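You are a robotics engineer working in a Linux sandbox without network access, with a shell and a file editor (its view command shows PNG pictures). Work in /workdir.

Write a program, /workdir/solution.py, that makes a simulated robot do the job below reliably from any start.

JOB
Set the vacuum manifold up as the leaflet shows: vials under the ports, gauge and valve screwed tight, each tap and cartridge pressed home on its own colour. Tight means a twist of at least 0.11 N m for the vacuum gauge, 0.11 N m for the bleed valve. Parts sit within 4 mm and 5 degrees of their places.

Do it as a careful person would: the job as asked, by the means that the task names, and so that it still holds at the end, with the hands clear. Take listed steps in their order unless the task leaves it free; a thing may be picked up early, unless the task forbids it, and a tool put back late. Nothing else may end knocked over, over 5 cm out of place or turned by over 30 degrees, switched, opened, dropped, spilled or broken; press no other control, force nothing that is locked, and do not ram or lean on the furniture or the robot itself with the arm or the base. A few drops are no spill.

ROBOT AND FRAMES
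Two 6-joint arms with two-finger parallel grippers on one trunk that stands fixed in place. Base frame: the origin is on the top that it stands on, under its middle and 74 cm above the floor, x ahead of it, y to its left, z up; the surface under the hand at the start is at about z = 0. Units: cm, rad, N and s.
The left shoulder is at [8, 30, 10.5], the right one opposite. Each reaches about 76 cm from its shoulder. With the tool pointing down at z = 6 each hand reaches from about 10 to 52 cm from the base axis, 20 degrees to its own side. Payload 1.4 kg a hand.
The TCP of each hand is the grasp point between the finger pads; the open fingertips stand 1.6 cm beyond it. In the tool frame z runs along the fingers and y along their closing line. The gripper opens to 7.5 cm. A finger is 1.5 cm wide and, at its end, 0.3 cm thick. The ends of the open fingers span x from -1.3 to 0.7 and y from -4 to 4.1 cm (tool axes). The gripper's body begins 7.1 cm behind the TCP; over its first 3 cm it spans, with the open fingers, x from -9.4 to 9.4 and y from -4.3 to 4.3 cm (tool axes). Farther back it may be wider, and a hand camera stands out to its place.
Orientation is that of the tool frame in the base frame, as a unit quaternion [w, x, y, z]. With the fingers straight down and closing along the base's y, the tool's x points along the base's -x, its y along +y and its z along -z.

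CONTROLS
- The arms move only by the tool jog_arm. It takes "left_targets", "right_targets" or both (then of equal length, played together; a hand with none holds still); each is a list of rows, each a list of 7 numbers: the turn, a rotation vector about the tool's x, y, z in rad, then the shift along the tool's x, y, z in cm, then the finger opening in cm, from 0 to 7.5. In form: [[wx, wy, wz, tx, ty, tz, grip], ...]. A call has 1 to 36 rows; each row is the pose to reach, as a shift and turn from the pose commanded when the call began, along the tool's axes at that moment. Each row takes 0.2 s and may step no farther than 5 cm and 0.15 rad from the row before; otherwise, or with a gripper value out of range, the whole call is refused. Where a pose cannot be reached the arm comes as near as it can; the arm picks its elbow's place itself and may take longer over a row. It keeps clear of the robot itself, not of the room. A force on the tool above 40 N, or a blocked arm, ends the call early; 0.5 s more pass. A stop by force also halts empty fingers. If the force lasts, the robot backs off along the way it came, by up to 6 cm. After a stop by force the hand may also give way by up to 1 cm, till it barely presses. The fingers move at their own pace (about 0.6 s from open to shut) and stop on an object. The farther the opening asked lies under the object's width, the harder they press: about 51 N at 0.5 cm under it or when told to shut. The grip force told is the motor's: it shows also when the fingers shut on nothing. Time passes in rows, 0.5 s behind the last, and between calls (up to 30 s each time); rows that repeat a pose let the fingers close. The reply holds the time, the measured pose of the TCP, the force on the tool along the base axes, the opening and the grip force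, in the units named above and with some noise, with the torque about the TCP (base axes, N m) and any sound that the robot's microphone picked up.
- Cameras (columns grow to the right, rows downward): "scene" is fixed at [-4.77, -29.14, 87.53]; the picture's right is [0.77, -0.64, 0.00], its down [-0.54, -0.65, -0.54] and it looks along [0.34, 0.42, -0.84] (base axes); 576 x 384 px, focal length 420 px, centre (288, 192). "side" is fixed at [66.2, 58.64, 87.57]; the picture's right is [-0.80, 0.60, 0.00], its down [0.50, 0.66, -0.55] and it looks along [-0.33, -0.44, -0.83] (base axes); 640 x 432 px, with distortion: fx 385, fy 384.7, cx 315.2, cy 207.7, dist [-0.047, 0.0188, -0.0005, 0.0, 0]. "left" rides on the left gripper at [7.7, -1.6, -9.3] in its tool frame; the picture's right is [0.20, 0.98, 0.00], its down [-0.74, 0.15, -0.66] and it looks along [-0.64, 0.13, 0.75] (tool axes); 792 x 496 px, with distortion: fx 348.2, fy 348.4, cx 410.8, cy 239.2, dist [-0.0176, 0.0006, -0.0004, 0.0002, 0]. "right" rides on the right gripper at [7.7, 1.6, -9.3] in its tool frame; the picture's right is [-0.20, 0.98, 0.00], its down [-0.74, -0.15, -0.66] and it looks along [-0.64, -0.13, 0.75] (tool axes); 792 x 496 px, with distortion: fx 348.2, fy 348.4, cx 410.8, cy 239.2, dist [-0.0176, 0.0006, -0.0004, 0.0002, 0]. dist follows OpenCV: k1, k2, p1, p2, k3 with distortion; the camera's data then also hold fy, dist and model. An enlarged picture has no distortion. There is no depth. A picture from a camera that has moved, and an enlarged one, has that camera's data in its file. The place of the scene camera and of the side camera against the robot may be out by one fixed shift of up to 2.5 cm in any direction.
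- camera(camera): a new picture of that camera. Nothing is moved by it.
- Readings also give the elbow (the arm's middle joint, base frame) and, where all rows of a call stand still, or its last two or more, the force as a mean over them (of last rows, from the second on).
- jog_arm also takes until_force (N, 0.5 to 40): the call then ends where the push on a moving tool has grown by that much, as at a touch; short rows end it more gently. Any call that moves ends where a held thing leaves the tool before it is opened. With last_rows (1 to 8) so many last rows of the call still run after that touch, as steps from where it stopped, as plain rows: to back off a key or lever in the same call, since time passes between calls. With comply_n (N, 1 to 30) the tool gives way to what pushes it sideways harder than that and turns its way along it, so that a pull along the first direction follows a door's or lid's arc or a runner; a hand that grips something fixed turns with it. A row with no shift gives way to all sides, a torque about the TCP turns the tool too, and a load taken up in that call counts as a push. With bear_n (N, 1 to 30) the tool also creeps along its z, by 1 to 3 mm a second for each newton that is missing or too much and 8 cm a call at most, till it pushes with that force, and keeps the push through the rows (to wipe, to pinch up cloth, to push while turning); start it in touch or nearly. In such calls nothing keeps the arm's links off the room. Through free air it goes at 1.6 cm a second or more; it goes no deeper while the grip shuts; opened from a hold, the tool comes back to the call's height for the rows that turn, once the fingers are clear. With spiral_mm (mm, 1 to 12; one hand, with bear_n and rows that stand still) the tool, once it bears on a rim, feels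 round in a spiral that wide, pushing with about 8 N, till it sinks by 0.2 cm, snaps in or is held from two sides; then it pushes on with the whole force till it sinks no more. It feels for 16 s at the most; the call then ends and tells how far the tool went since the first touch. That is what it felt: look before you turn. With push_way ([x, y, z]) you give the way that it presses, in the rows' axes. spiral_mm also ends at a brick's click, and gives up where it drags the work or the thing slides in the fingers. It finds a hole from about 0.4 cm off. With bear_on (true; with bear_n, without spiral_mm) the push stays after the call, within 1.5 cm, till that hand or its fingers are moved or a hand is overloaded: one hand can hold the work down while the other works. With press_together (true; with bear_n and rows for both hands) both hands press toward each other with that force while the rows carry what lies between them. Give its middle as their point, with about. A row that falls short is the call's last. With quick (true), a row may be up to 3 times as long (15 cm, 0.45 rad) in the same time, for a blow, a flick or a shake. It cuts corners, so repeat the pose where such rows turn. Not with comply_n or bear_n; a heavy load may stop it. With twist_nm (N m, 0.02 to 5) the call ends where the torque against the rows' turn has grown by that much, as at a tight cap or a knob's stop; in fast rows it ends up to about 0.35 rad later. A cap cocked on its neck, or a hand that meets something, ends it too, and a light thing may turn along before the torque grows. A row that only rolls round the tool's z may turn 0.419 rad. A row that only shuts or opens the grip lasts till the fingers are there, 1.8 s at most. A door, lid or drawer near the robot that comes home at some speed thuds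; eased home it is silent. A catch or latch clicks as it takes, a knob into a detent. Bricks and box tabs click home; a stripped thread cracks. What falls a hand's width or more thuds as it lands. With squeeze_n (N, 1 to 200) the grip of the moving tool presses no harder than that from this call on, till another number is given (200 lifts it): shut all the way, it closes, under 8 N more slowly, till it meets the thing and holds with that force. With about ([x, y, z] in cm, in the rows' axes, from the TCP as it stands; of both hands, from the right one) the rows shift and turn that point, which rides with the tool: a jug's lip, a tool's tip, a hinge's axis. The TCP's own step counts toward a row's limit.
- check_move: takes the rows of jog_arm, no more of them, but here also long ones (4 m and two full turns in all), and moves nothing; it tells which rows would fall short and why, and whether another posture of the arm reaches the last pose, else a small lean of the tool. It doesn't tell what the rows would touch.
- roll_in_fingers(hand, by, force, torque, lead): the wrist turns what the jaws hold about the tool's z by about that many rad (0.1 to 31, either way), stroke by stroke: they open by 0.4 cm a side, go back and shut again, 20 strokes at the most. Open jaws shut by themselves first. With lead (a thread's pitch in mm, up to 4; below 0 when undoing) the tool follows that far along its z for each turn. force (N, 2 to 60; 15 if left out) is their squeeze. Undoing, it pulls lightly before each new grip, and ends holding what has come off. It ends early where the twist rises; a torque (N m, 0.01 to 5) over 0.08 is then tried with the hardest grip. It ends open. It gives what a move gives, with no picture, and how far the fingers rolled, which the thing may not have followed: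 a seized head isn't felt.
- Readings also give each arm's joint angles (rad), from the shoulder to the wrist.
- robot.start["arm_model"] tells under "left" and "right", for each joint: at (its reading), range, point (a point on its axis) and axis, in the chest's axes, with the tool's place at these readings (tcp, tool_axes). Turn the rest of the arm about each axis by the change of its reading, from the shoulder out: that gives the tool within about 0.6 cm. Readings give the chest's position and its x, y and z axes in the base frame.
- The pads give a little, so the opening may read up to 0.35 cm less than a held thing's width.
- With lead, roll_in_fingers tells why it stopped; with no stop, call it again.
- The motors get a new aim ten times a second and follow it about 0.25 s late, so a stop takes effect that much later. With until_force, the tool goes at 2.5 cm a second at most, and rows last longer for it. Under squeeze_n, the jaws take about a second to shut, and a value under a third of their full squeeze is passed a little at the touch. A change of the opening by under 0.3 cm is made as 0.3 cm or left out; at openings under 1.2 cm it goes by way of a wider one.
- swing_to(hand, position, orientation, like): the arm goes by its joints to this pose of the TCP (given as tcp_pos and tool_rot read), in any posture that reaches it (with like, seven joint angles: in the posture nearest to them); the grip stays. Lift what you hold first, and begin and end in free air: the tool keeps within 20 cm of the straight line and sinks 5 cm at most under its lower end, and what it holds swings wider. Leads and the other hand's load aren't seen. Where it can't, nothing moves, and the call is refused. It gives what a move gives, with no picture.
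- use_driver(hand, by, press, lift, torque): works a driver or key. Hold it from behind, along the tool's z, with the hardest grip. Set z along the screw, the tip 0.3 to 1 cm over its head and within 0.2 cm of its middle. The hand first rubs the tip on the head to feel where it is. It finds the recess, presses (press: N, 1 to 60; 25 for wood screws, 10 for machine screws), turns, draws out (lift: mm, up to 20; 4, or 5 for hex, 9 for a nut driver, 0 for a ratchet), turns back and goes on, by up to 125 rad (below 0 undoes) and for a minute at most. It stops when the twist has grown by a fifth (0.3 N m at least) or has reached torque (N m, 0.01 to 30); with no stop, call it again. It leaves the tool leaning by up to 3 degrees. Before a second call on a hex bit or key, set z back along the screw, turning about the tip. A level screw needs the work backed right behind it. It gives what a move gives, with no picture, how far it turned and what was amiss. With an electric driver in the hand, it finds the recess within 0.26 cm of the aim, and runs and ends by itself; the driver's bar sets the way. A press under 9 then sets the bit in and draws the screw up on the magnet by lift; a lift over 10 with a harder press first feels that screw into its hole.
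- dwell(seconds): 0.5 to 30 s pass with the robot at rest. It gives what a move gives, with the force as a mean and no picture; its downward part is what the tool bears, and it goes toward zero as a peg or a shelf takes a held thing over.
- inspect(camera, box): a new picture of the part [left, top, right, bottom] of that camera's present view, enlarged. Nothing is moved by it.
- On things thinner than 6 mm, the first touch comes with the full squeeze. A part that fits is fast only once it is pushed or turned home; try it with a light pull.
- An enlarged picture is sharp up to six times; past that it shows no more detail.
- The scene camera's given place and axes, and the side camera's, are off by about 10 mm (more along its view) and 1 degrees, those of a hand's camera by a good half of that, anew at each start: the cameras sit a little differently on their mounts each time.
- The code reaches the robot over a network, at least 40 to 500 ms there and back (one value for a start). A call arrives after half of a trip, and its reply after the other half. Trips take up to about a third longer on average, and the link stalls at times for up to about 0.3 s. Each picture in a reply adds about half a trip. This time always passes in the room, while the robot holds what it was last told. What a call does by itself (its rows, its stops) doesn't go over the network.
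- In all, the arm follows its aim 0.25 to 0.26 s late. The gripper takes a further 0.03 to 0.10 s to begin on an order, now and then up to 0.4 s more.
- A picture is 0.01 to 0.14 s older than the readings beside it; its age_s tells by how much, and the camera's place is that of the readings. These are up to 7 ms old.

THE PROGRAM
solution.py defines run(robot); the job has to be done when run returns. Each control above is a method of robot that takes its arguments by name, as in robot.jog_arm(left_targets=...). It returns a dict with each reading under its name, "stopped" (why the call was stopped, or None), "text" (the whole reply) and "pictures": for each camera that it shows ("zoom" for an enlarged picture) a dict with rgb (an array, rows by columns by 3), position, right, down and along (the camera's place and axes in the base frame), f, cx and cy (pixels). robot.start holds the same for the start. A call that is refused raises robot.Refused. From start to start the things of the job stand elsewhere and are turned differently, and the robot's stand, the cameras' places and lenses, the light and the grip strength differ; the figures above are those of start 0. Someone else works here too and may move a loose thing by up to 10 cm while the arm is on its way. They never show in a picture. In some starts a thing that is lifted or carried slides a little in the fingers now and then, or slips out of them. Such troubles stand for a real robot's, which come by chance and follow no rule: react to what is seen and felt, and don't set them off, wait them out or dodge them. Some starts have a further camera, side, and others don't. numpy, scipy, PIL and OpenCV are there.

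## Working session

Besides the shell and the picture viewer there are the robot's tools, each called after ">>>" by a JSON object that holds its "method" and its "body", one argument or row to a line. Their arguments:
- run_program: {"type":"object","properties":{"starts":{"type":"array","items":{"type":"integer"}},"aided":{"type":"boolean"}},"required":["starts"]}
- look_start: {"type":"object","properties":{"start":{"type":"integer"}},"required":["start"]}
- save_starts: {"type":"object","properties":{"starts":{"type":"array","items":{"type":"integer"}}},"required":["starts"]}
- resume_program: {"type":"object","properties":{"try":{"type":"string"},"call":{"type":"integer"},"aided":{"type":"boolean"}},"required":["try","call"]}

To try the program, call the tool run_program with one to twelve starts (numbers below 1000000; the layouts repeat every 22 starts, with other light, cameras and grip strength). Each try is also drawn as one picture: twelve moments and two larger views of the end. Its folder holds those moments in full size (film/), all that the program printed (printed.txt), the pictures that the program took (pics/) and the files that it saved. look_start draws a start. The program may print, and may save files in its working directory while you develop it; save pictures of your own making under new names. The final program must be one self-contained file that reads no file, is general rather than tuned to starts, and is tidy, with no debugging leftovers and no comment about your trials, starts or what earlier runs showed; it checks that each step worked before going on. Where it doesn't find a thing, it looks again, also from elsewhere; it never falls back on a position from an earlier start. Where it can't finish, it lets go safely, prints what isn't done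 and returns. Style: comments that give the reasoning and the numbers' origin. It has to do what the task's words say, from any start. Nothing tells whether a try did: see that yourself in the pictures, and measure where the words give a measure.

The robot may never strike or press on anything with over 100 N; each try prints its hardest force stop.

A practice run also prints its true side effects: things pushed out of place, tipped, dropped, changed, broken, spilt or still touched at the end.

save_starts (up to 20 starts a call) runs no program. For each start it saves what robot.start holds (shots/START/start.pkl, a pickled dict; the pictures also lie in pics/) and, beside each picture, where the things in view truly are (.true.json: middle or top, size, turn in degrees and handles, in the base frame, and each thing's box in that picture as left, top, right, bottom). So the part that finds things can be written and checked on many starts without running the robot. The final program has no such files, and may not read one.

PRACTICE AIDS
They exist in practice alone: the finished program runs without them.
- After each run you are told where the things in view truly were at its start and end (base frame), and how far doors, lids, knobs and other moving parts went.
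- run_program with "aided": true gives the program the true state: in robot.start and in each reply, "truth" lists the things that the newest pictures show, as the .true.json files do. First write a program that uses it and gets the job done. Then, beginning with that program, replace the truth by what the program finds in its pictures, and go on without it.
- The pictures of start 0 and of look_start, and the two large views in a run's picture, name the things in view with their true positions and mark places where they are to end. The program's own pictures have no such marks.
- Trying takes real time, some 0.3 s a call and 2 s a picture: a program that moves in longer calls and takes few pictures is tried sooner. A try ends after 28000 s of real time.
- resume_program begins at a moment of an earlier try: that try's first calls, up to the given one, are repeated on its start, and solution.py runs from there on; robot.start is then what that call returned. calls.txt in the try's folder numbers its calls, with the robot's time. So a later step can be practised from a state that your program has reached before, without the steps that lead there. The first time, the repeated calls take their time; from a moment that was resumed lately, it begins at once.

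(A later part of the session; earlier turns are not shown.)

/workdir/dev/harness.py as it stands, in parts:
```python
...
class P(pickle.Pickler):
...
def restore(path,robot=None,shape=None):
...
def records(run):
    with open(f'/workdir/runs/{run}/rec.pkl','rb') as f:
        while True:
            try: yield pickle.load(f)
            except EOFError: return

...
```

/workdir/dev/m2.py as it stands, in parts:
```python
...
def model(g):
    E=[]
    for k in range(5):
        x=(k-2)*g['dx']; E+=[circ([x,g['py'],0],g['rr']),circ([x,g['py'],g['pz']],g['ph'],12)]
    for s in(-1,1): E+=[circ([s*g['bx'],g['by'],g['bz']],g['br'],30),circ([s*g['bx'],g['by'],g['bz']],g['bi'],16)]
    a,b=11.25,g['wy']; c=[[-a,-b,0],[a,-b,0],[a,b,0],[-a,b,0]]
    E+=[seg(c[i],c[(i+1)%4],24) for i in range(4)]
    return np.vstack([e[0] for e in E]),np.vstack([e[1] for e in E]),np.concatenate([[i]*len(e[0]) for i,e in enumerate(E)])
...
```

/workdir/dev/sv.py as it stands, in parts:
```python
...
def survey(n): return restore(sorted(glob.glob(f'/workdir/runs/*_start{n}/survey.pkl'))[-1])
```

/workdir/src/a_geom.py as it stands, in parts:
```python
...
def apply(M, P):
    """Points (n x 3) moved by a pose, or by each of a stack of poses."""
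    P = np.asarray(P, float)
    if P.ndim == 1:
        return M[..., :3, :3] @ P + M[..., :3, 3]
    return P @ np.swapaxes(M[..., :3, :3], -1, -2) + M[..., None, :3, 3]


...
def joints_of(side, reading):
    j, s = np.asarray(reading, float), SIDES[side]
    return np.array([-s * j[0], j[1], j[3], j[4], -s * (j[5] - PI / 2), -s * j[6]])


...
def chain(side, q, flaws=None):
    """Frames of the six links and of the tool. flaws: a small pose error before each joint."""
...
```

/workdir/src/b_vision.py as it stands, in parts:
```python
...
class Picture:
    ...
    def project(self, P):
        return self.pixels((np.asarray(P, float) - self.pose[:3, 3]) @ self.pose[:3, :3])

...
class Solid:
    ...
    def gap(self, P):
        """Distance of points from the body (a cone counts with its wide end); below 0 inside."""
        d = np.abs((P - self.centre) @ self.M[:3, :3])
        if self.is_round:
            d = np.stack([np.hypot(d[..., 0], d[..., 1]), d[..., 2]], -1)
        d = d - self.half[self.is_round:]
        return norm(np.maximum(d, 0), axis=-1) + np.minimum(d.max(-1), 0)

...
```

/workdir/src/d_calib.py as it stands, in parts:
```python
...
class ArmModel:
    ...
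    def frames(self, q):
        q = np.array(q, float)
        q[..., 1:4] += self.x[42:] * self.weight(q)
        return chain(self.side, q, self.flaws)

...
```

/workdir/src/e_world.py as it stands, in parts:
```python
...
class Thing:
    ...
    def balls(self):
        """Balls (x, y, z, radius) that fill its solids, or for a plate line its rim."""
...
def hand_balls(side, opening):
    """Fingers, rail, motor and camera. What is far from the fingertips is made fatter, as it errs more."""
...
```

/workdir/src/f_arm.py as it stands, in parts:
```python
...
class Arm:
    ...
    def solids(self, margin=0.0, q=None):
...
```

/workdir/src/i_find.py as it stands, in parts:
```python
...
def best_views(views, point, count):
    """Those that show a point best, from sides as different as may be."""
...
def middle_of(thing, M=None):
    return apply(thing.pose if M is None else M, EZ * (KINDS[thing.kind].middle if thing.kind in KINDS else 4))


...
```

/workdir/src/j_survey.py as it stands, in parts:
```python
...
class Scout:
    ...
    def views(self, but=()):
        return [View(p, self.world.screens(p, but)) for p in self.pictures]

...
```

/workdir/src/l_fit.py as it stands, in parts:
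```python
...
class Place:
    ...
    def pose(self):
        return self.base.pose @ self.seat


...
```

```bash
cd /workdir/dev; rm -f ../v/*.png; python tv.py 010_start12 261,265,383,397 2; sed -n '184,188p;214,260p' ../runs/010_start12/log.txt | grep -v "measure\|offset" | cut -c1-200
```

```text
[451 t1091 c72 p148] PLAN blue tap 5.8
[454 t1105 c72 p149] take blue tap left slant 77 open 1.6 score 0.97 109 moved [-0.11  0.   -0.02] at [36.44  6.18  0.61]
[461 t1116 c72 p149]    off [-0.24  0.24 -1.82] opening 0.0 want 1.12
[461 t1116 c72 p149] TROUBLE the blue tap is not in the jaws as it should be
[471 t1145 c73 p152] parts [] 0
[527 t1233 c76 p166] stage green tap 7 cost 4.4 [ 26.5  -25.19   0.59]
[530 t1244 c76 p167]    in hand 0.71 79 [-0.4   2.3   0.    0.04  0.04 -0.09] opening 0.95
[533 t1250 c77 p167] PLAN green tap 3.1
[536 t1254 c77 p168] take green tap right slant 77 open 2.9 score 0.95 85 moved [-0.17  0.76 -0.01] at [ 26.5  -25.19   0.59]
[541 t1263 c77 p168]    off [ 0.08 -0.   -0.18] opening 1.09 want 1.12
[543 t1264 c77 p169]    in hand 1.0 53 [ 0.3  -0.3  -0.3   0.06 -0.01  0.07] opening 1.09
[545 t1275 c77 p169]    watcher left stays worth 0.0 far 31 across 0.5 up 0.61
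[557 t1286 c77 p173]    lined up [0.02 0.02 0.04]
[558 t1290 c77 p173]    entered [-0.16  0.06  0.23] aim -0.15 force [-0.4  1.1  2.9]
[561 t1293 c78 p175]    push 10 [-1.01 -3.72 -7.03] [ 0.1 -0.3  2.3] right joints allow a turn about the tool's z of: [2.443, -1.745]
[562 t1294 c78 p175]    push 20 [ -2.26  -7.34 -11.98] [ 0.   3.2 11.7] right joints allow a turn about the tool's z of: [2.443, -1.745]
[565 t1301 c78 p175]    watcher left stays worth 0.0 far 30 across 0.45 up 0.61
[588 t1324 c78 p183]    lined up [-0.02 -0.03  0.12]
[589 t1326 c78 p183]    entered [0.08 0.09 0.03] aim -0.15 force [ 0.7 -0.7  3.4]
[592 t1329 c78 p185]    push 10 [-2.26 -3.93 -6.22] [0.1 0.3 1.4] right joints allow a turn about the tool's z of: [2.443, -1.745] stops so far: 1
[593 t1331 c78 p185]    push 20 [ -4.34  -9.44 -12.95] [-1.7  0.8  9. ] right joints allow a turn about the tool's z of: [2.618, -1.571] stops so far: 1
[594 t1333 c78 p185]    push 30 [ -4.62 -10.02 -13.83] [-1.   1.3 28.6] right joints allow a turn about the tool's z of: [2.618, -1.571] stops so far: 1
[601 t1340 c79 p189] SET green tap [{'name': 'green manifold tap', 'centre': [22.3, 9.1, 0.5], 'yaw': 179.0, 'tilt': 90, 'foot_top_z': [-0.4, 1.4]}]
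[601 t1340 c79 p189] PLAN yellow tap 7.8
[604 t1348 c79 p190] take yellow tap right slant 56 open 1.6 score 0.82 88 moved [-0.06  0.01  0.  ] at [ 44.39 -12.09   0.66]
[608 t1354 c79 p190]    off [-0.07 -0.04 -0.31] opening 0.87 want 1.12
[610 t1356 c79 p191]    in hand 0.65 34 [-0.3  -1.5   0.1   0.38  0.    0.23] opening 0.87
[613 t1368 c79 p191]    watcher left stays worth 0.0 far 33 across 0.39 up 0.58
```

View /workdir/v/a.png

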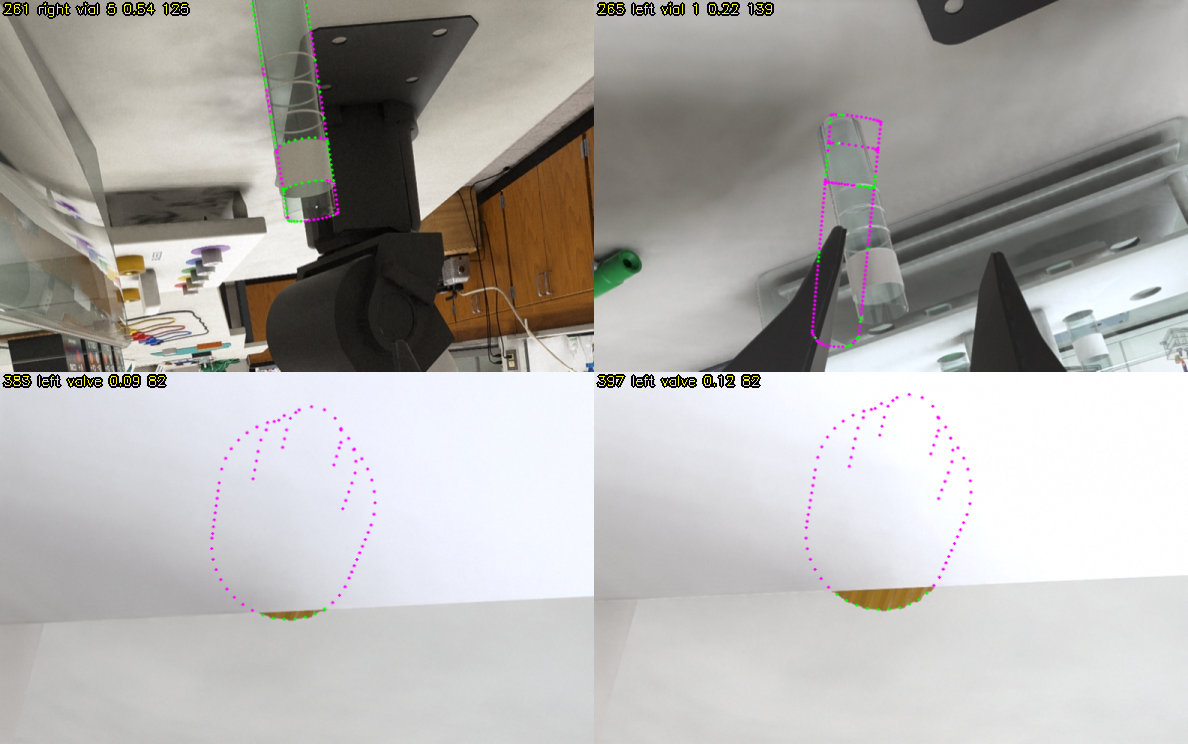

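```bash
cd /workdir/dev; cat sv.py; cat > x3.py <<'E'
from x2 import *
from sv import *
S=restore('/workdir/runs/010_start12/survey.pkl')
for t in S.world.things.values():
    if t.pose is not None and t.kind in('vial','valve','leaflet','holders','tank'): print(t.name,middle_of(t),t.pose[:3,2],round(t.score,2))
ims=[]
V=S.views()
for pt in(np.array([47.9,5.3,3.8]),np.array([55.5,45.1,1.2])):
    for v in best_views(V,pt,4):
        p=v.picture; u=p.project(pt[None])[0]; r=int(p.f*7/norm(pt-v.eye))
        im=cv2.getRectSubPix(p.rgb[...,::-1].copy(),(2*r,2*r),tuple(map(float,u))); ims.append(cv2.resize(im,(380,380),interpolation=cv2.INTER_CUBIC))
    while len(ims)%4: ims.append(np.zeros((380,380,3),np.uint8))
cv2.imwrite('../v/a.png',np.vstack([np.hstack(ims[:4]),np.hstack(ims[4:8])]))
E
rm -f ../v/*.png; python x3.py
```

```text
from harness import *
from j_survey import *
import re,json
def draw(p,items,size=400,pad=25,centre=None,scale=None,gain=1):
    O=[Outline(p,s,M) for s,M in items]; uv=np.vstack([o.uv for o in O]+[np.zeros((0,2))])
    if centre is None:
        if not len(uv): uv=np.array([[0,0],p.size])
        centre=(uv.min(0)+uv.max(0))/2; scale=size/((uv.max(0)-uv.min(0)).max()+pad)
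    A=np.array([[scale,0,size/2-scale*centre[0]],[0,scale,size/2-scale*centre[1]]])
    im=cv2.warpAffine(np.clip(p.rgb[...,::-1]*float(gain),0,255).astype(np.uint8),A,(size,size),flags=cv2.INTER_CUBIC)
    for o in O:
        off,ok=o.match(2) if len(o.uv) else ([],[])
        for u,k,f in zip(o.uv,ok,off):
            cv2.circle(im,tuple(((u*scale+A[:,2])*16).round().astype(int).tolist()),14,(0,255,0) if k and abs(f)<1 else (255,0,255),-1,cv2.LINE_AA,4)
    return im
def sheet(ims,cols,name='a'):
    ims=list(ims); ims+=[ims[0]*0]*(-len(ims)%cols)
    cv2.imwrite(f'/workdir/v/{name}.png',np.vstack([np.hstack(ims[i:i+cols]) for i in range(0,len(ims),cols)]))
def label(im,t): cv2.putText(im,str(t),(3,13),0,.45,(0,0,0),3); cv2.putText(im,str(t),(3,13),0,.45,(0,255,255),1); return im
def small(p,k=.3): return cv2.resize(p.rgb[...,::-1],(int(792*k),int(496*k)),interpolation=cv2.INTER_AREA)
def survey(n): return restore(sorted(glob.glob(f'/workdir/runs/*_start{n}/survey.pkl'))[-1])
holders [39.13 -6.2   4.01] [ 0. -0.  1.] 0.0
leaflet [56.73 21.64  4.01] [-0. -0.  1.] 0.51
tank [23.57 18.61  3.98] [ 0. -0.  1.] 0.58
vial 1 [ 8.53 17.96  3.94] [-0.39  0.49 -0.78] 0.68
vial 2 [33.07 24.27  3.82] [0.   0.01 1.  ] 0.66
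vial 3 [ 48.6  -20.96   3.84] [-0.01  0.    1.  ] 0.63
vial 4 [33.63 -6.77  3.83] [0. 0. 1.] 0.56
vial 5 [ 9.91 16.05  3.68] [-0.02 -0.01  1.  ] 0.55
valve [55.49 45.13  1.15] [0.95 0.31 0.02] 0.56
```

View /workdir/v/a.png

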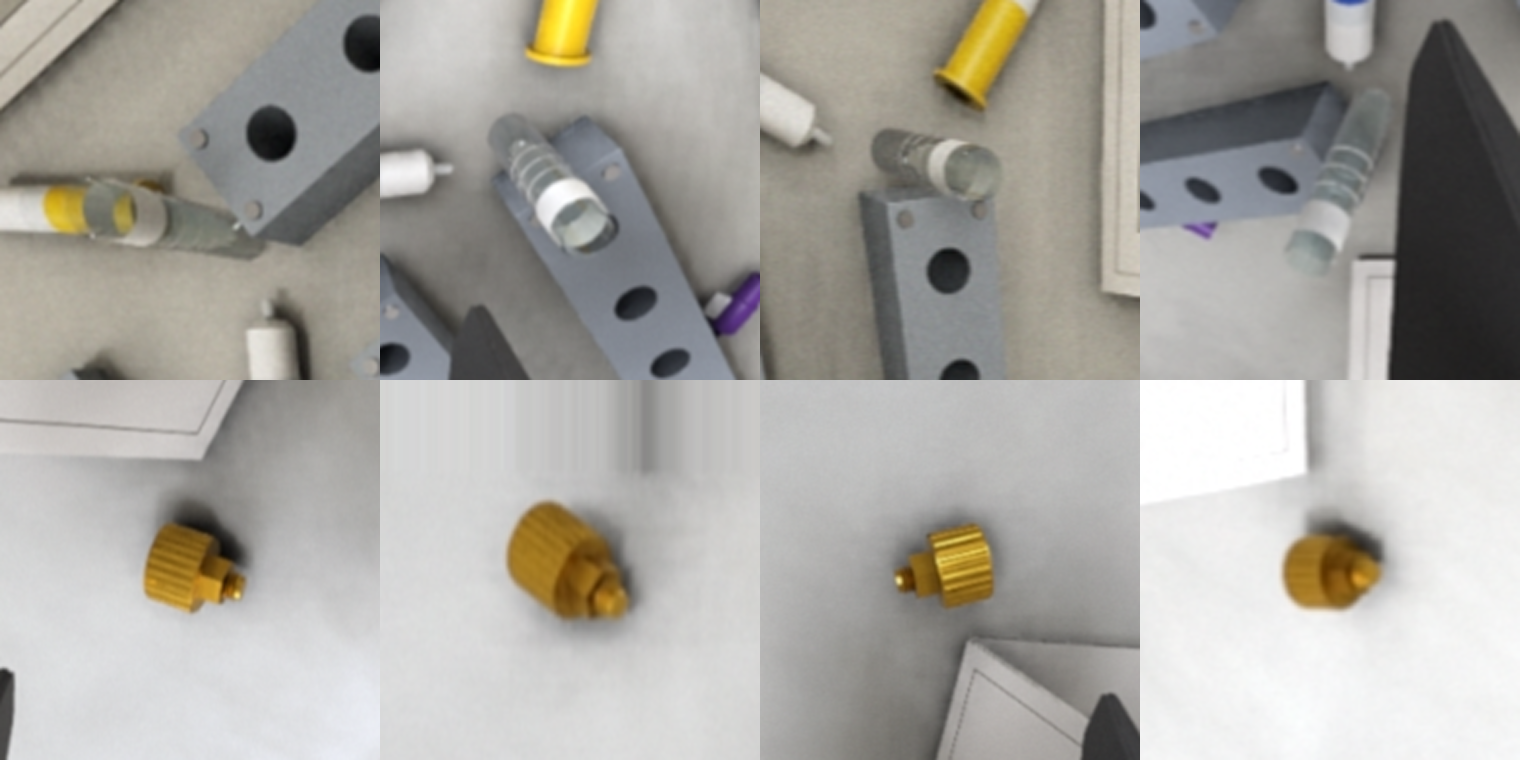

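```bash
cd /workdir/dev; cat > x4.py <<'E'
from harness import *
from j_survey import *
import re
def segs(side,q):
    F=chain(side,q); P=[np.array([6,30*SIDES[side],0.])]+[f[:3,3] for f in (F[0],F[1],F[2],F[3],F[4],F[6])]
    return [np.linspace(a,b,25) for a,b in zip(P,P[1:])]
names='base j1 upper fore wrist hand'.split()
for n,name,k,o,tag,aims in records('012_start4'):
    if n in(945,1000,1050,1078,1080,1083,1084,1085,1086,1087,1090,1095,1100,1102) and 'left_joint angles' in o:
        A=segs('right',joints_of('right',o['right_joint angles'])); B=segs('left',joints_of('left',o['left_joint angles']))
        D=np.array([[norm(a[:,None]-b,axis=2).min() for b in B] for a in A]); i,j=np.unravel_index(D.argmin(),D.shape)
        print(n,name,names[i],names[j],D.min().round(1),D[3:,:4].round(1).tolist(),o['right_tcp_pos'],joints_of('left',o['left_joint angles']),re.findall(r'row \d+ \(.*?\)|leant.*N',o['text']))
E
python x4.py
```

```text
945 jog_arm wrist upper 17.0 [[29.7, 29.7, 19.1, 19.2], [24.8, 24.8, 17.0, 18.3], [22.2, 22.2, 17.0, 18.4]] [27.74, 26.75, 17.47] [ 1.26 -0.55  1.43  1.13  0.53  0.13] []
1000 jog_arm wrist upper 17.8 [[29.7, 29.7, 19.6, 19.8], [25.1, 25.1, 17.8, 19.1], [22.9, 22.9, 17.8, 19.2]] [28.61, 26.98, 17.73] [ 1.26 -0.56  1.43  1.13  0.53  0.13] []
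1050 jog_arm wrist upper 13.8 [[25.7, 25.7, 16.2, 16.9], [20.5, 20.5, 13.8, 16.6], [19.9, 19.9, 13.8, 17.1]] [28.56, 26.98, 16.05] [ 1.22 -0.54  1.45  1.14  0.49  0.13] []
1078 jog_arm wrist upper 13.1 [[26.2, 26.2, 15.3, 15.7], [20.8, 20.8, 13.1, 15.4], [19.9, 19.9, 13.1, 16.0]] [27.8, 27.43, 16.76] [ 1.22 -0.54  1.45  1.14  0.49  0.13] []
1080 jog_arm wrist upper 13.1 [[25.1, 25.1, 15.7, 16.5], [19.7, 19.7, 13.1, 16.2], [19.1, 19.1, 13.1, 16.8]] [28.04, 27.15, 15.51] [ 1.22 -0.54  1.45  1.14  0.49  0.13] []
1083 jog_arm wrist upper 13.5 [[26.4, 26.4, 15.6, 16.1], [21.2, 21.2, 13.5, 15.7], [20.5, 20.5, 13.5, 16.3]] [28.58, 27.1, 17.06] [ 1.22 -0.54  1.45  1.14  0.49  0.13] []
1084 jog_arm wrist upper 13.5 [[26.4, 26.4, 15.6, 16.0], [21.2, 21.2, 13.5, 15.7], [20.5, 20.5, 13.5, 16.3]] [28.54, 27.01, 16.97] [ 1.23 -0.55  1.45  1.13  0.5   0.14] []
1085 jog_arm wrist upper 12.7 [[28.2, 28.2, 13.0, 13.0], [23.1, 23.1, 12.7, 13.0], [22.9, 22.9, 12.8, 14.3]] [30.11, 27.3, 21.59] [ 1.23 -0.53  1.45  1.14  0.5   0.14] ['row 7 (row 7: the arm would meet the other arm; short by 0.5 cm and 0.052 rad)', 'leant on something, up to 12 N']
1086 jog_arm wrist upper 10.8 [[23.3, 23.3, 11.4, 12.5], [17.8, 17.8, 10.8, 12.5], [17.7, 17.7, 10.8, 15.9]] [28.61, 28.36, 15.68] [ 1.23 -0.55  1.45  1.14  0.5   0.14] ['leant on something, up to 12 N']
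1095 jog_arm wrist upper 11.3 [[24.1, 24.1, 11.9, 12.7], [18.6, 18.6, 11.3, 12.7], [18.3, 18.3, 11.3, 15.9]] [28.31, 28.76, 15.57] [ 1.23 -0.54  1.45  1.14  0.5   0.14] ['row 1 (row 1: the arm would meet the other arm; short by 1.3 cm and 0.035 rad)', 'leant on something, up to 9 N']
1102 jog_arm wrist upper 12.2 [[25.1, 25.1, 12.4, 12.9], [19.8, 19.8, 12.2, 12.9], [18.7, 18.6, 12.2, 16.1]] [26.96, 30.84, 15.24] [ 1.23 -0.54  1.45  1.14  0.5   0.14] ['row 3 (row 3: the arm is stretched; short by 0.8 cm and 0.105 rad)', 'leant on something, up to 12 N']
```

```bash
cd /workdir/dev; cat > x4.py <<'E'
from harness import *
from m_job import *
S=restore('/workdir/runs/012_start4/s926.pkl'); A,B=S.arms['right'],S.arms['left']; B.planned=[]
last=None
for n,name,k,o,tag,aims in records('012_start4'):
    if 'left_joint angles' in o and 940<n<1090:
        A.q=joints_of('right',o['right_joint angles']); B.q=joints_of('left',o['left_joint angles'])
        F=A.model.frames(A.q); balls=hand_balls('right',1.0); P=apply(F[-1],balls[:,:3]); sol=B.solids(0.01)
        g=np.array([s.gap(P)-balls[:,3] for s in sol]); i,j=np.unravel_index(g.argmin(),g.shape)
        links=np.vstack([np.linspace(F[a][:3,3],F[a+1][:3,3],8) for a in(1,2,3)]); gl=np.array([s.gap(links)-LINK_RADIUS for s in sol])
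        if last is None or np.abs(B.q-last).max()>.002 or n%20==0: print(n,'hand',g.min().round(1),i,balls[j].round(1),'links',gl.min().round(1),np.unravel_index(gl.argmin(),gl.shape)[1],B.q.round(3),'elbowA',F[2][:3,3].round(0),'wrist',F[3][:3,3].round(0),F[4][:3,3].round(0))
        last=B.q
E
python x4.py | cut -c1-220 | head -30; ls ../runs/012_start4/film | head -20
```

```text
941 hand 60.2 3 [  9.7   0.9 -11.5   1.9] links 42.5 3 [ 1.26 -0.53  1.41  1.12  0.54  0.11] elbowA [ 27. -29.  28.] wrist [ 52. -29.  27.] [ 53. -29.  20.]
943 hand 59.9 3 [  9.7   0.9 -11.5   1.9] links 42.0 3 [ 1.27 -0.55  1.42  1.13  0.55  0.13] elbowA [ 27. -29.  28.] wrist [ 52. -29.  27.] [ 53. -29.  20.]
944 hand 12.3 0 [  8.6   3.1 -12.2   1.9] links 13.5 18 [ 1.27 -0.55  1.43  1.13  0.54  0.13] elbowA [ 11. -17.  34.] wrist [21.  6. 31.] [23. 13. 30.]
945 hand 10.0 0 [ -4.4   0.  -16.6   4.1] links 9.4 23 [ 1.26 -0.55  1.43  1.13  0.53  0.13] elbowA [ 10. -16.  33.] wrist [17.  7. 26.] [19. 14. 25.]
949 hand 10.7 0 [ -4.4   0.  -16.6   4.1] links 10.1 23 [ 1.26 -0.55  1.43  1.13  0.53  0.13] elbowA [ 10. -16.  33.] wrist [18.  7. 26.] [20. 14. 24.]
960 hand 10.6 0 [ -4.4   0.  -16.6   4.1] links 10.0 23 [ 1.26 -0.55  1.43  1.13  0.53  0.13] elbowA [ 10. -16.  33.] wrist [17.  7. 24.] [20. 14. 23.]
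974 hand 10.6 0 [ -4.4   0.  -16.6   4.1] links 10.0 23 [ 1.26 -0.55  1.43  1.13  0.53  0.13] elbowA [ 10. -16.  33.] wrist [18.  7. 26.] [20. 14. 24.]
982 hand 10.6 0 [ -4.4   0.  -16.6   4.1] links 10.0 23 [ 1.26 -0.56  1.43  1.13  0.53  0.13] elbowA [ 10. -16.  33.] wrist [18.  7. 26.] [20. 14. 24.]
992 hand 10.6 0 [ -4.4   0.  -16.6   4.1] links 10.0 23 [ 1.26 -0.56  1.43  1.13  0.53  0.13] elbowA [ 11. -15.  33.] wrist [18.  7. 24.] [20. 14. 23.]
1000 hand 10.7 0 [ -4.4   0.  -16.6   4.1] links 10.1 23 [ 1.26 -0.56  1.43  1.13  0.53  0.13] elbowA [ 11. -16.  33.] wrist [18.  7. 26.] [20. 14. 24.]
1005 hand 10.4 0 [ -4.4   0.  -16.6   4.1] links 9.8 23 [ 1.26 -0.56  1.43  1.13  0.53  0.13] elbowA [ 10. -16.  33.] wrist [18.  7. 26.] [20. 14. 24.]
1011 hand 10.6 0 [ -4.4   0.  -16.6   4.1] links 10.1 23 [ 1.26 -0.56  1.43  1.13  0.53  0.13] elbowA [ 10. -16.  33.] wrist [18.  7. 26.] [20. 14. 25.]
1012 hand 10.9 0 [ -4.4   0.  -16.6   4.1] links 10.4 23 [ 1.23 -0.54  1.44  1.14  0.5   0.14] elbowA [ 10. -16.  33.] wrist [18.  7. 26.] [20. 14. 25.]
1013 hand 6.2 0 [ -4.4   0.  -16.6   4.1] links 5.6 23 [ 1.23 -0.54  1.44  1.14  0.5   0.14] elbowA [ 10. -14.  32.] wrist [15. 11. 27.] [16. 18. 25.]
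1014 hand 6.2 0 [ -4.4   0.  -16.6   4.1] links 5.6 23 [ 1.22 -0.54  1.44  1.14  0.49  0.13] elbowA [ 10. -13.  32.] wrist [15. 11. 26.] [16. 18. 24.]
1036 hand 6.6 0 [ -4.4   0.  -16.6   4.1] links 6.0 23 [ 1.22 -0.54  1.45  1.14  0.49  0.13] elbowA [ 10. -13.  31.] wrist [15. 11. 27.] [17. 18. 24.]
1050 hand 6.6 0 [ -4.4   0.  -16.6   4.1] links 6.1 23 [ 1.22 -0.54  1.45  1.14  0.49  0.13] elbowA [ 10. -13.  31.] wrist [15. 11. 25.] [17. 18. 23.]
1055 hand 5.9 0 [ -4.4   0.  -16.6   4.1] links 5.4 23 [ 1.22 -0.54  1.45  1.14  0.49  0.13] elbowA [ 10. -13.  31.] wrist [15. 11. 27.] [16. 18. 25.]
1058 hand 6.0 0 [ -4.4   0.  -16.6   4.1] links 5.4 23 [ 1.22 -0.54  1.45  1.14  0.49  0.13] elbowA [ 10. -13.  31.] wrist [15. 11. 25.] [16. 18. 23.]
1080 hand 5.9 0 [ -4.4   0.  -16.6   4.1] links 5.4 23 [ 1.22 -0.54  1.45  1.14  0.49  0.13] elbowA [ 10. -13.  31.] wrist [15. 11. 25.] [16. 18. 22.]
1084 hand 6.5 0 [ -4.4   0.  -16.6   4.1] links 5.9 23 [ 1.23 -0.55  1.45  1.13  0.51  0.14] elbowA [ 10. -13.  31.] wrist [15. 11. 27.] [17. 18. 24.]
1085 hand 5.8 0 [  8.6   3.1 -12.2   1.9] links 5.2 22 [ 1.23 -0.53  1.45  1.14  0.5   0.14] elbowA [10. -9. 28.] wrist [15. 16. 33.] [17. 22. 29.]
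1086 hand 3.6 0 [ -4.4   0.  -16.6   4.1] links 3.0 23 [ 1.23 -0.55  1.45  1.14  0.5   0.14] elbowA [10. -7. 26.] wrist [14. 17. 28.] [16. 24. 24.]
1089 hand 3.8 0 [ -4.4   0.  -16.6   4.1] links 3.2 23 [ 1.23 -0.55  1.45  1.14  0.5   0.14] elbowA [10. -7. 26.] wrist [15. 17. 28.] [16. 24. 24.]
00_0s.png
01_47s.png
02_112s.png
03_180s.png
04_303s.png
05_419s.png
06_650s.png
07_895s.png
08_1102s.png
09_1292s.png
10_1592s.png
11_1797s.png
```

View /workdir/runs/012_start4/film/11_1797s.png

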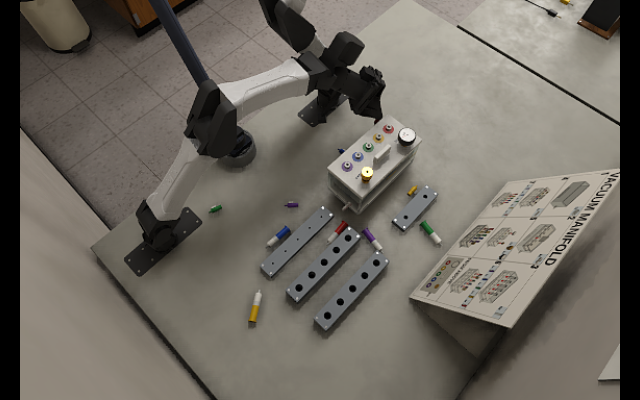

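View /workdir/runs/012_start4/film.png

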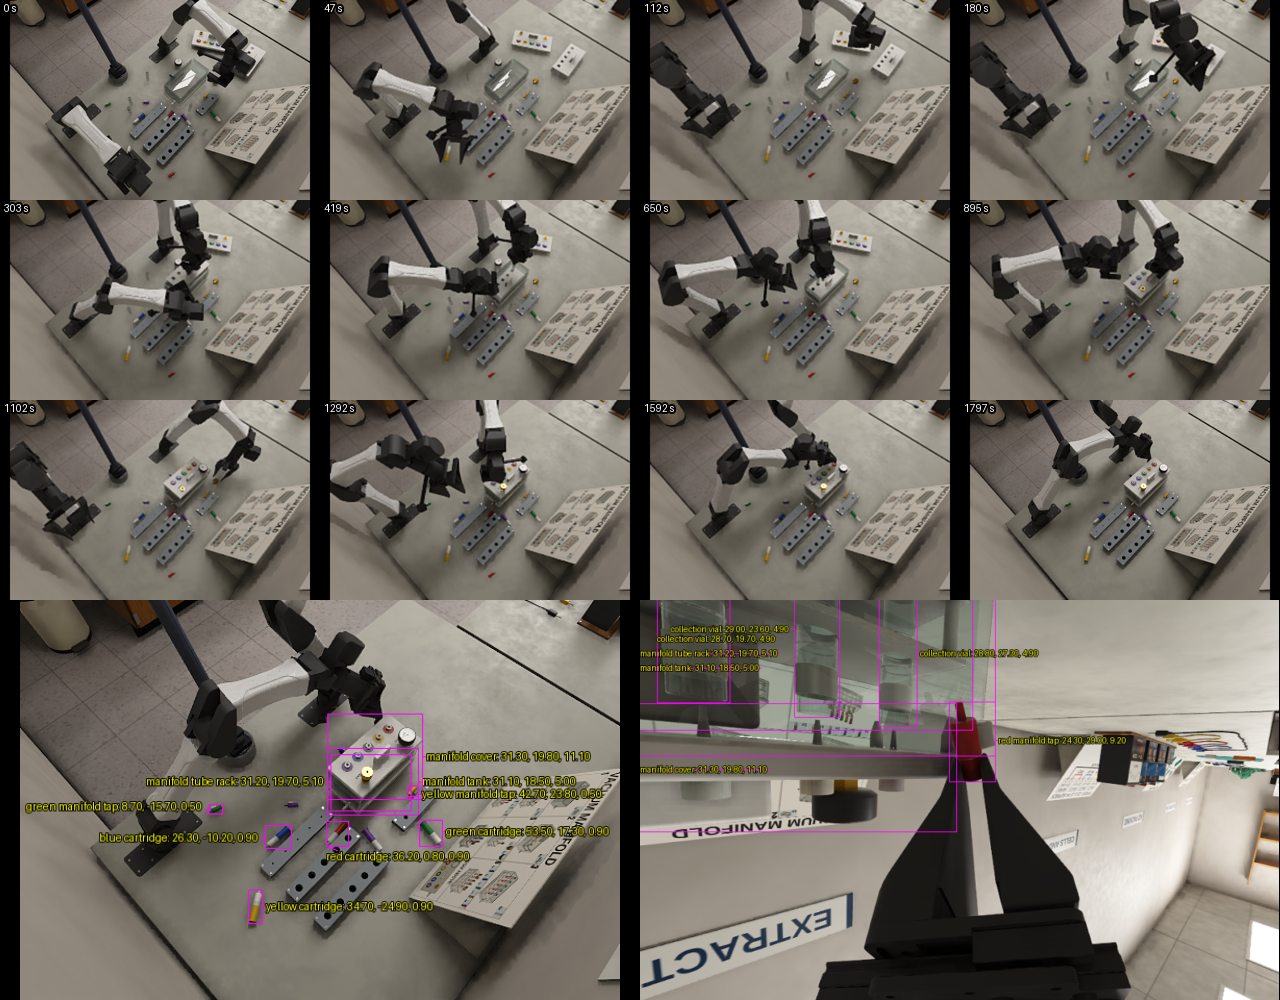

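```bash
cd /workdir/runs; for r in 010_start4 010_start12 010_start10; do grep -B2 "SET" $r/log.txt | grep -v "^--" | cut -c1-170 | sed 's/grip .*//; s/\[{.*//; s/^\[[^]]*\]//' | paste - - - | tr -s ' ' | head -9; done; sed -n '/def fit(/,/^def narrowing/p;/^def slide/,/^$/p' ../src/b_vision.py | head -90; grep -n "def \|^class " ../src/b_vision.py ../src/d_calib.py
```

```text
 measure [(0.62, 143), (0.82, 99), (0.58, 195), (0.74, 194)] 	 offset [ 0.24 0.04 -0.13] tilt [-0. -0.4] yaw -0.7 doubt [0.05 0.04 0.04]	 SET rack 
 measure [(0.8, 84), (0.7, 77), (0.75, 183), (0.68, 78)] 	 offset [-0. -0.12 0.29] tilt [-0.3 0.2] yaw -65.5 doubt [0.07 0.06 0.03]	 SET vial 1 
 measure [(0.76, 82), (0.71, 103), (0.88, 169), (0.56, 81)] 	 offset [-0.05 0.1 -0.44] tilt [ 0. -0.3] yaw -124.0 doubt [0.07 0.08 0.03]	 SET vial 2 
 measure [(0.74, 85), (0.69, 121), (0.74, 209), (0.38, 84)] 	 offset [-0.07 0.05 -0.04] tilt [-0.8 2.8] yaw 9.3 doubt [0.07 0.07 0.03]	 SET vial 3 
 measure [(0.82, 84), (0.59, 111), (0.58, 185), (0.67, 72)] 	 offset [-0.05 -0.09 0.16] tilt [0. 1.3] yaw -138.4 doubt [0.07 0.06 0.04]	 SET vial 4 
 measure [(0.75, 83), (0.68, 80), (0.67, 224), (0.59, 105)] 	 offset [-0.04 0. 0.1 ] tilt [-0.1 1.1] yaw -37.7 doubt [0.06 0.05 0.04]	 SET vial 5 
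 measure [(0.67, 266), (0.0, 0), (0.0, 0), (0.75, 140), (0.29, 177), (0.55, 397)] 	 offset [ 0.02 0.14 -0.01] tilt [ 0.4 -0.5] yaw 0.1 doubt [0.15 0.12 0.07]	 SET cover 
 measure [(0.2, 96), (0.46, 37), (0.46, 187), (0.17, 98)] 	 offset [-0.02 -0.02 0.03] tilt [-0.1 0. ] yaw -165.7 doubt [0.11 0.12 0.31]	 SET gauge []
 measure [(0.67, 89), (0.62, 45), (0.64, 94), (0.75, 87)] 	 offset [ 0.03 -0. 0.57] tilt [-0.8 -0.3] yaw 48.0 doubt [0.04 0.03 0.02]	 SET valve []
 measure [(0.74, 148), (0.76, 101), (0.81, 167), (0.63, 215)] 	 offset [-0.12 -0.13 -0.05] tilt [0.2 0.1] yaw 0.9 doubt [0.09 0.04 0.05]	 SET rack 
 measure [(0.54, 85), (0.57, 81), (0.68, 183), (0.66, 70)] 	 offset [0.03 0.06 0.19] tilt [-0.6 -0.5] yaw -110.2 doubt [0.07 0.06 0.04]	 SET vial 2 
 measure [(0.51, 80), (0.52, 153), (0.0, 0), (0.0, 0)] 	 offset [-0.14 0.09 -0.41] tilt [ 0.1 -0.7] yaw 19.5 doubt [0.14 0.09 0.09]	 SET vial 3 
 measure [(0.68, 90), (0.59, 79), (0.7, 186), (0.61, 70)] 	 offset [0.07 0.05 0.31] tilt [ 0.1 -0.1] yaw 100.6 doubt [0.06 0.06 0.03]	 SET vial 4 
 measure [(0.75, 198), (0.0, 0), (0.0, 0), (0.91, 32), (0.47, 78), (0.52, 349)] 	 offset [-0.04 0.12 -0.02] tilt [-0.1 -0.8] yaw 0.6 doubt [0.17 0.06 0.07]	 SET cover 
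 measure [(0.94, 95), (0.69, 65), (0.62, 235), (0.73, 118)] 	 offset [0.02 0.01 0.57] tilt [0. 0.1] yaw -148.3 doubt [0.04 0.03 0.02]	 SET gauge []
 measure [(0.0, 76), (0.01, 76), (0.0, 0), (0.0, 0)] 	 offset [ 0. 0. -0.] tilt [ 0. -0.] yaw -149.7 doubt [0.27 0.27 0.34]	 SET red tap 
 measure [(0.0, 0), (0.0, 0), (0.01, 141), (0.0, 51)] 	 offset [0. 0. 0.] tilt [ 0. -0.] yaw 44.1 doubt [0.27 0.27 0.34]	 SET blue tap 
 measure [(0.0, 4), (0.33, 6), (0.0, 0), (0.0, 0)] 	 offset [0. 0. 0.] tilt [0. 0.] yaw 98.2 doubt [0.27 0.27 0.34]	 SET green tap 
 measure [(0.75, 133), (0.65, 111), (0.72, 180), (0.59, 204)] 	 offset [-0.06 -0.19 0.07] tilt [ 0.6 -1.1] yaw 0.3 doubt [0.04 0.04 0.04]	 SET rack 
 measure [(0.77, 88), (0.75, 72), (0.64, 119), (0.57, 116)] 	 offset [ 0.05 -0.04 0.09] tilt [-0.2 -3.5] yaw -160.9 doubt [0.05 0.09 0.03]	 SET vial 1 
 measure [(0.69, 86), (0.58, 79), (0.6, 173), (0.56, 112)] 	 offset [-0.02 0.02 0.12] tilt [ 0.5 -3.4] yaw 146.8 doubt [0.05 0.09 0.03]	 SET vial 2 
 measure [(0.57, 86), (0.62, 117), (0.0, 0), (0.0, 0)] 	 offset [ 0.1 -0.04 0.02] tilt [0.1 2.9] yaw 51.4 doubt [0.07 0.12 0.11]	 SET vial 3 
 measure [(0.79, 68), (0.72, 68), (0.67, 138), (0.49, 100)] 	 offset [-0.17 0.16 0.21] tilt [ 0.7 -2.6] yaw -159.0 doubt [0.06 0.07 0.03]	 SET vial 4 
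 measure [(0.66, 86), (0.62, 68), (0.69, 143), (0.43, 115)] 	 offset [0.04 0.02 0.06] tilt [ 0.5 -2.8] yaw -122.9 doubt [0.05 0.09 0.03]	 SET vial 5 
def fit(shape, M, pictures, prior, reaches, screens=lambda picture: (), mean=None):
    """Move a shape from M till its edges lie on the pictures' edges. prior: covariance round mean (or M).
    reaches: how far (cm, but 2 px at least) an edge is sought in each round."""
    mean = M if mean is None else mean
    stiffness = np.linalg.inv(prior)
    for n, reach in enumerate(reaches):
        if n % 2 == 0:
            outlines = [o for o in (Outline(p, shape, M, screens(p)) for p in pictures) if len(o.points) > 3]
        if not outlines:
            return Fit(M, np.zeros((6, 6)), 0, 0.0)
        rows, seen = [], 0
        for o in outlines:
            o.place(M)
            pixels = np.clip(reach * o.scale, 2, 60)
            offset, ok = o.match(pixels)
            rows.append(np.c_[o.jacobian(M), offset, np.full(len(ok), pixels)][ok])
            seen += len(ok)
        rows = np.vstack(rows)
        J, error, pixels = rows[:, :6], rows[:, 6], rows[:, 7]
        back, x = to_twist(inv(M) @ mean), np.zeros(6)
        # Neighbouring points err alike, so each counts as no better than 1.5 px.
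        for width in (0.5, 0.35, 0.25, 0.25, 0.25):
            weight = 1 / (1 + ((error - J @ x) / (width * pixels)) ** 2) ** 2 / np.maximum(1.5, pixels / 2) ** 2
            info = J.T @ (J * weight[:, None])
            x = np.linalg.solve(info + stiffness, J.T @ (weight * error) + stiffness @ back)
        M = M @ from_twist(x)
    return Fit(trued(M), info, seen, (np.abs(error - J @ x) < pixels / 2).sum() / seen)


def narrowing(first, last):
def slide(shape, M, picture, reach, screens=(), keep=1):
    """Poses that show the shape slid across the picture (by up to reach cm) onto the best matches."""
    o = Outline(picture, shape, M, screens)
    if len(o.points) < 8:
        return [M]
    reach *= o.scale
    step = max(1.5, reach / 14)
    grid = np.arange(-reach, reach + 0.1, step)
    moves = np.stack(np.meshgrid(grid, grid), -1).reshape(-1, 2)
    pick = slice(None, None, max(1, len(o.points) // 150))
    uv, normal, look = o.uv[pick] + moves[:, None], o.normal[pick] * step * 0.8, o.look[pick]
    a, b = picture.at(uv - normal), picture.at(uv + normal)
    c = np.where(look.any(1), ((a - b) * look).sum(2), 0.6 * norm((a - b)[..., :3], axis=2))
    merit = np.tanh(np.maximum(c, -2) / (2.5 + 0.025 * (a + b)[..., 0]) / (3 * shape.faint)).mean(1)
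    out = []
    for _ in range(keep):
        best = moves[merit.argmax()]
        merit[norm(moves - best, axis=1) < 3 * step] = -1
        out.append(shift(picture.pose[:3, :2] @ best / o.scale) @ M)
    return out
../src/b_vision.py:14:def tint(rgb):
../src/b_vision.py:24:class Picture:
../src/b_vision.py:27:    def __init__(self, data, balance=None):
../src/b_vision.py:37:    def grey_balance(self):
../src/b_vision.py:45:    def image(self):
../src/b_vision.py:48:    def at(self, uv):
../src/b_vision.py:51:    def pixels(self, P):
../src/b_vision.py:61:    def project(self, P):
../src/b_vision.py:64:    def inside(self, uv, border=3):
../src/b_vision.py:67:    def rays(self, uv):
../src/b_vision.py:72:    def on_level(self, uv, z):
../src/b_vision.py:78:def channels(picture):
../src/b_vision.py:87:def sample(image, uv):
../src/b_vision.py:93:class Solid:
../src/b_vision.py:96:    def __init__(self, M, half, planes, is_round):
../src/b_vision.py:103:    def moved(self, M):
../src/b_vision.py:106:    def gap(self, P):
../src/b_vision.py:114:    def entry(self, P, eye, skin):
../src/b_vision.py:122:def box(x, y, z):
../src/b_vision.py:128:def cone(z0, z1, r0, r1=None, x=0.0, y=0.0):
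../src/b_vision.py:136:def rod(a, b, radius):
../src/b_vision.py:140:def free_sight(solids, P, eye, skin=0.03):
../src/b_vision.py:154:def hidden(solids, P, eye, skin=0.03):
../src/b_vision.py:162:def edge_rows(P, tangent, out, look):
../src/b_vision.py:166:def moved_edges(M, rows):
../src/b_vision.py:170:def line(a, b, n, out=EZ, look=ANY):
../src/b_vision.py:175:def circle(x, y, z, r, n, look=ANY):
../src/b_vision.py:181:def rectangle(x, y, z, nx, ny, look=ANY, corner=0.3):
../src/b_vision.py:189:def flanks(eye, z0, z1, r0, r1, n, look=ANY, x=0.0, y=0.0):
../src/b_vision.py:202:class Shape:
../src/b_vision.py:206:    def __init__(self, solids, edges=(), curved=None, faint=1.0, clear=False):
../src/b_vision.py:210:    def seen_from(self, eye):
../src/b_vision.py:214:    def placed(self, M):
../src/b_vision.py:218:class Outline:
../src/b_vision.py:221:    def __init__(self, picture, shape, M, screens=()):
../src/b_vision.py:234:    def place(self, M):
../src/b_vision.py:242:    def contrast(self, reach, step=0.5):
../src/b_vision.py:253:    def match(self, reach):
../src/b_vision.py:263:    def jacobian(self, M):
../src/b_vision.py:272:class Fit:
../src/b_vision.py:275:    def __init__(self, M, info, seen, score):
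../src/b_vision.py:279:def fit(shape, M, pictures, prior, reaches, screens=lambda picture: (), mean=None):
../src/b_vision.py:308:def narrowing(first, last):
../src/b_vision.py:313:def slide(shape, M, picture, reach, screens=(), keep=1):
../src/d_calib.py:15:def flaw_prior():
../src/d_calib.py:25:class ArmModel:
../src/d_calib.py:30:    def __init__(self, side):
../src/d_calib.py:34:    def set(self, x):
../src/d_calib.py:40:    def weight(q):
../src/d_calib.py:45:    def frames(self, q):
../src/d_calib.py:50:    def tool(self, q):
../src/d_calib.py:53:    def camera(self, q):
../src/d_calib.py:56:    def solve(self, M, rounds=3):
../src/d_calib.py:63:    def camera_jacobian(self, q):
../src/d_calib.py:73:class Mark:
../src/d_calib.py:76:    def __init__(self, M):
../src/d_calib.py:79:    def prior(self):
../src/d_calib.py:83:class Survey:
../src/d_calib.py:89:    def __init__(self):
../src/d_calib.py:97:    def add(self, picture, mark, result):
../src/d_calib.py:107:    def add_fingers(self, picture, result):
../src/d_calib.py:110:    def columns(self, side):
../src/d_calib.py:113:    def solve(self, rounds=2):
../src/d_calib.py:118:            def take(columns, J, W, error):
../src/d_calib.py:150:    def doubt(self, side, q, M, mark=None):
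../src/d_calib.py:162:    def update(self, picture):
```

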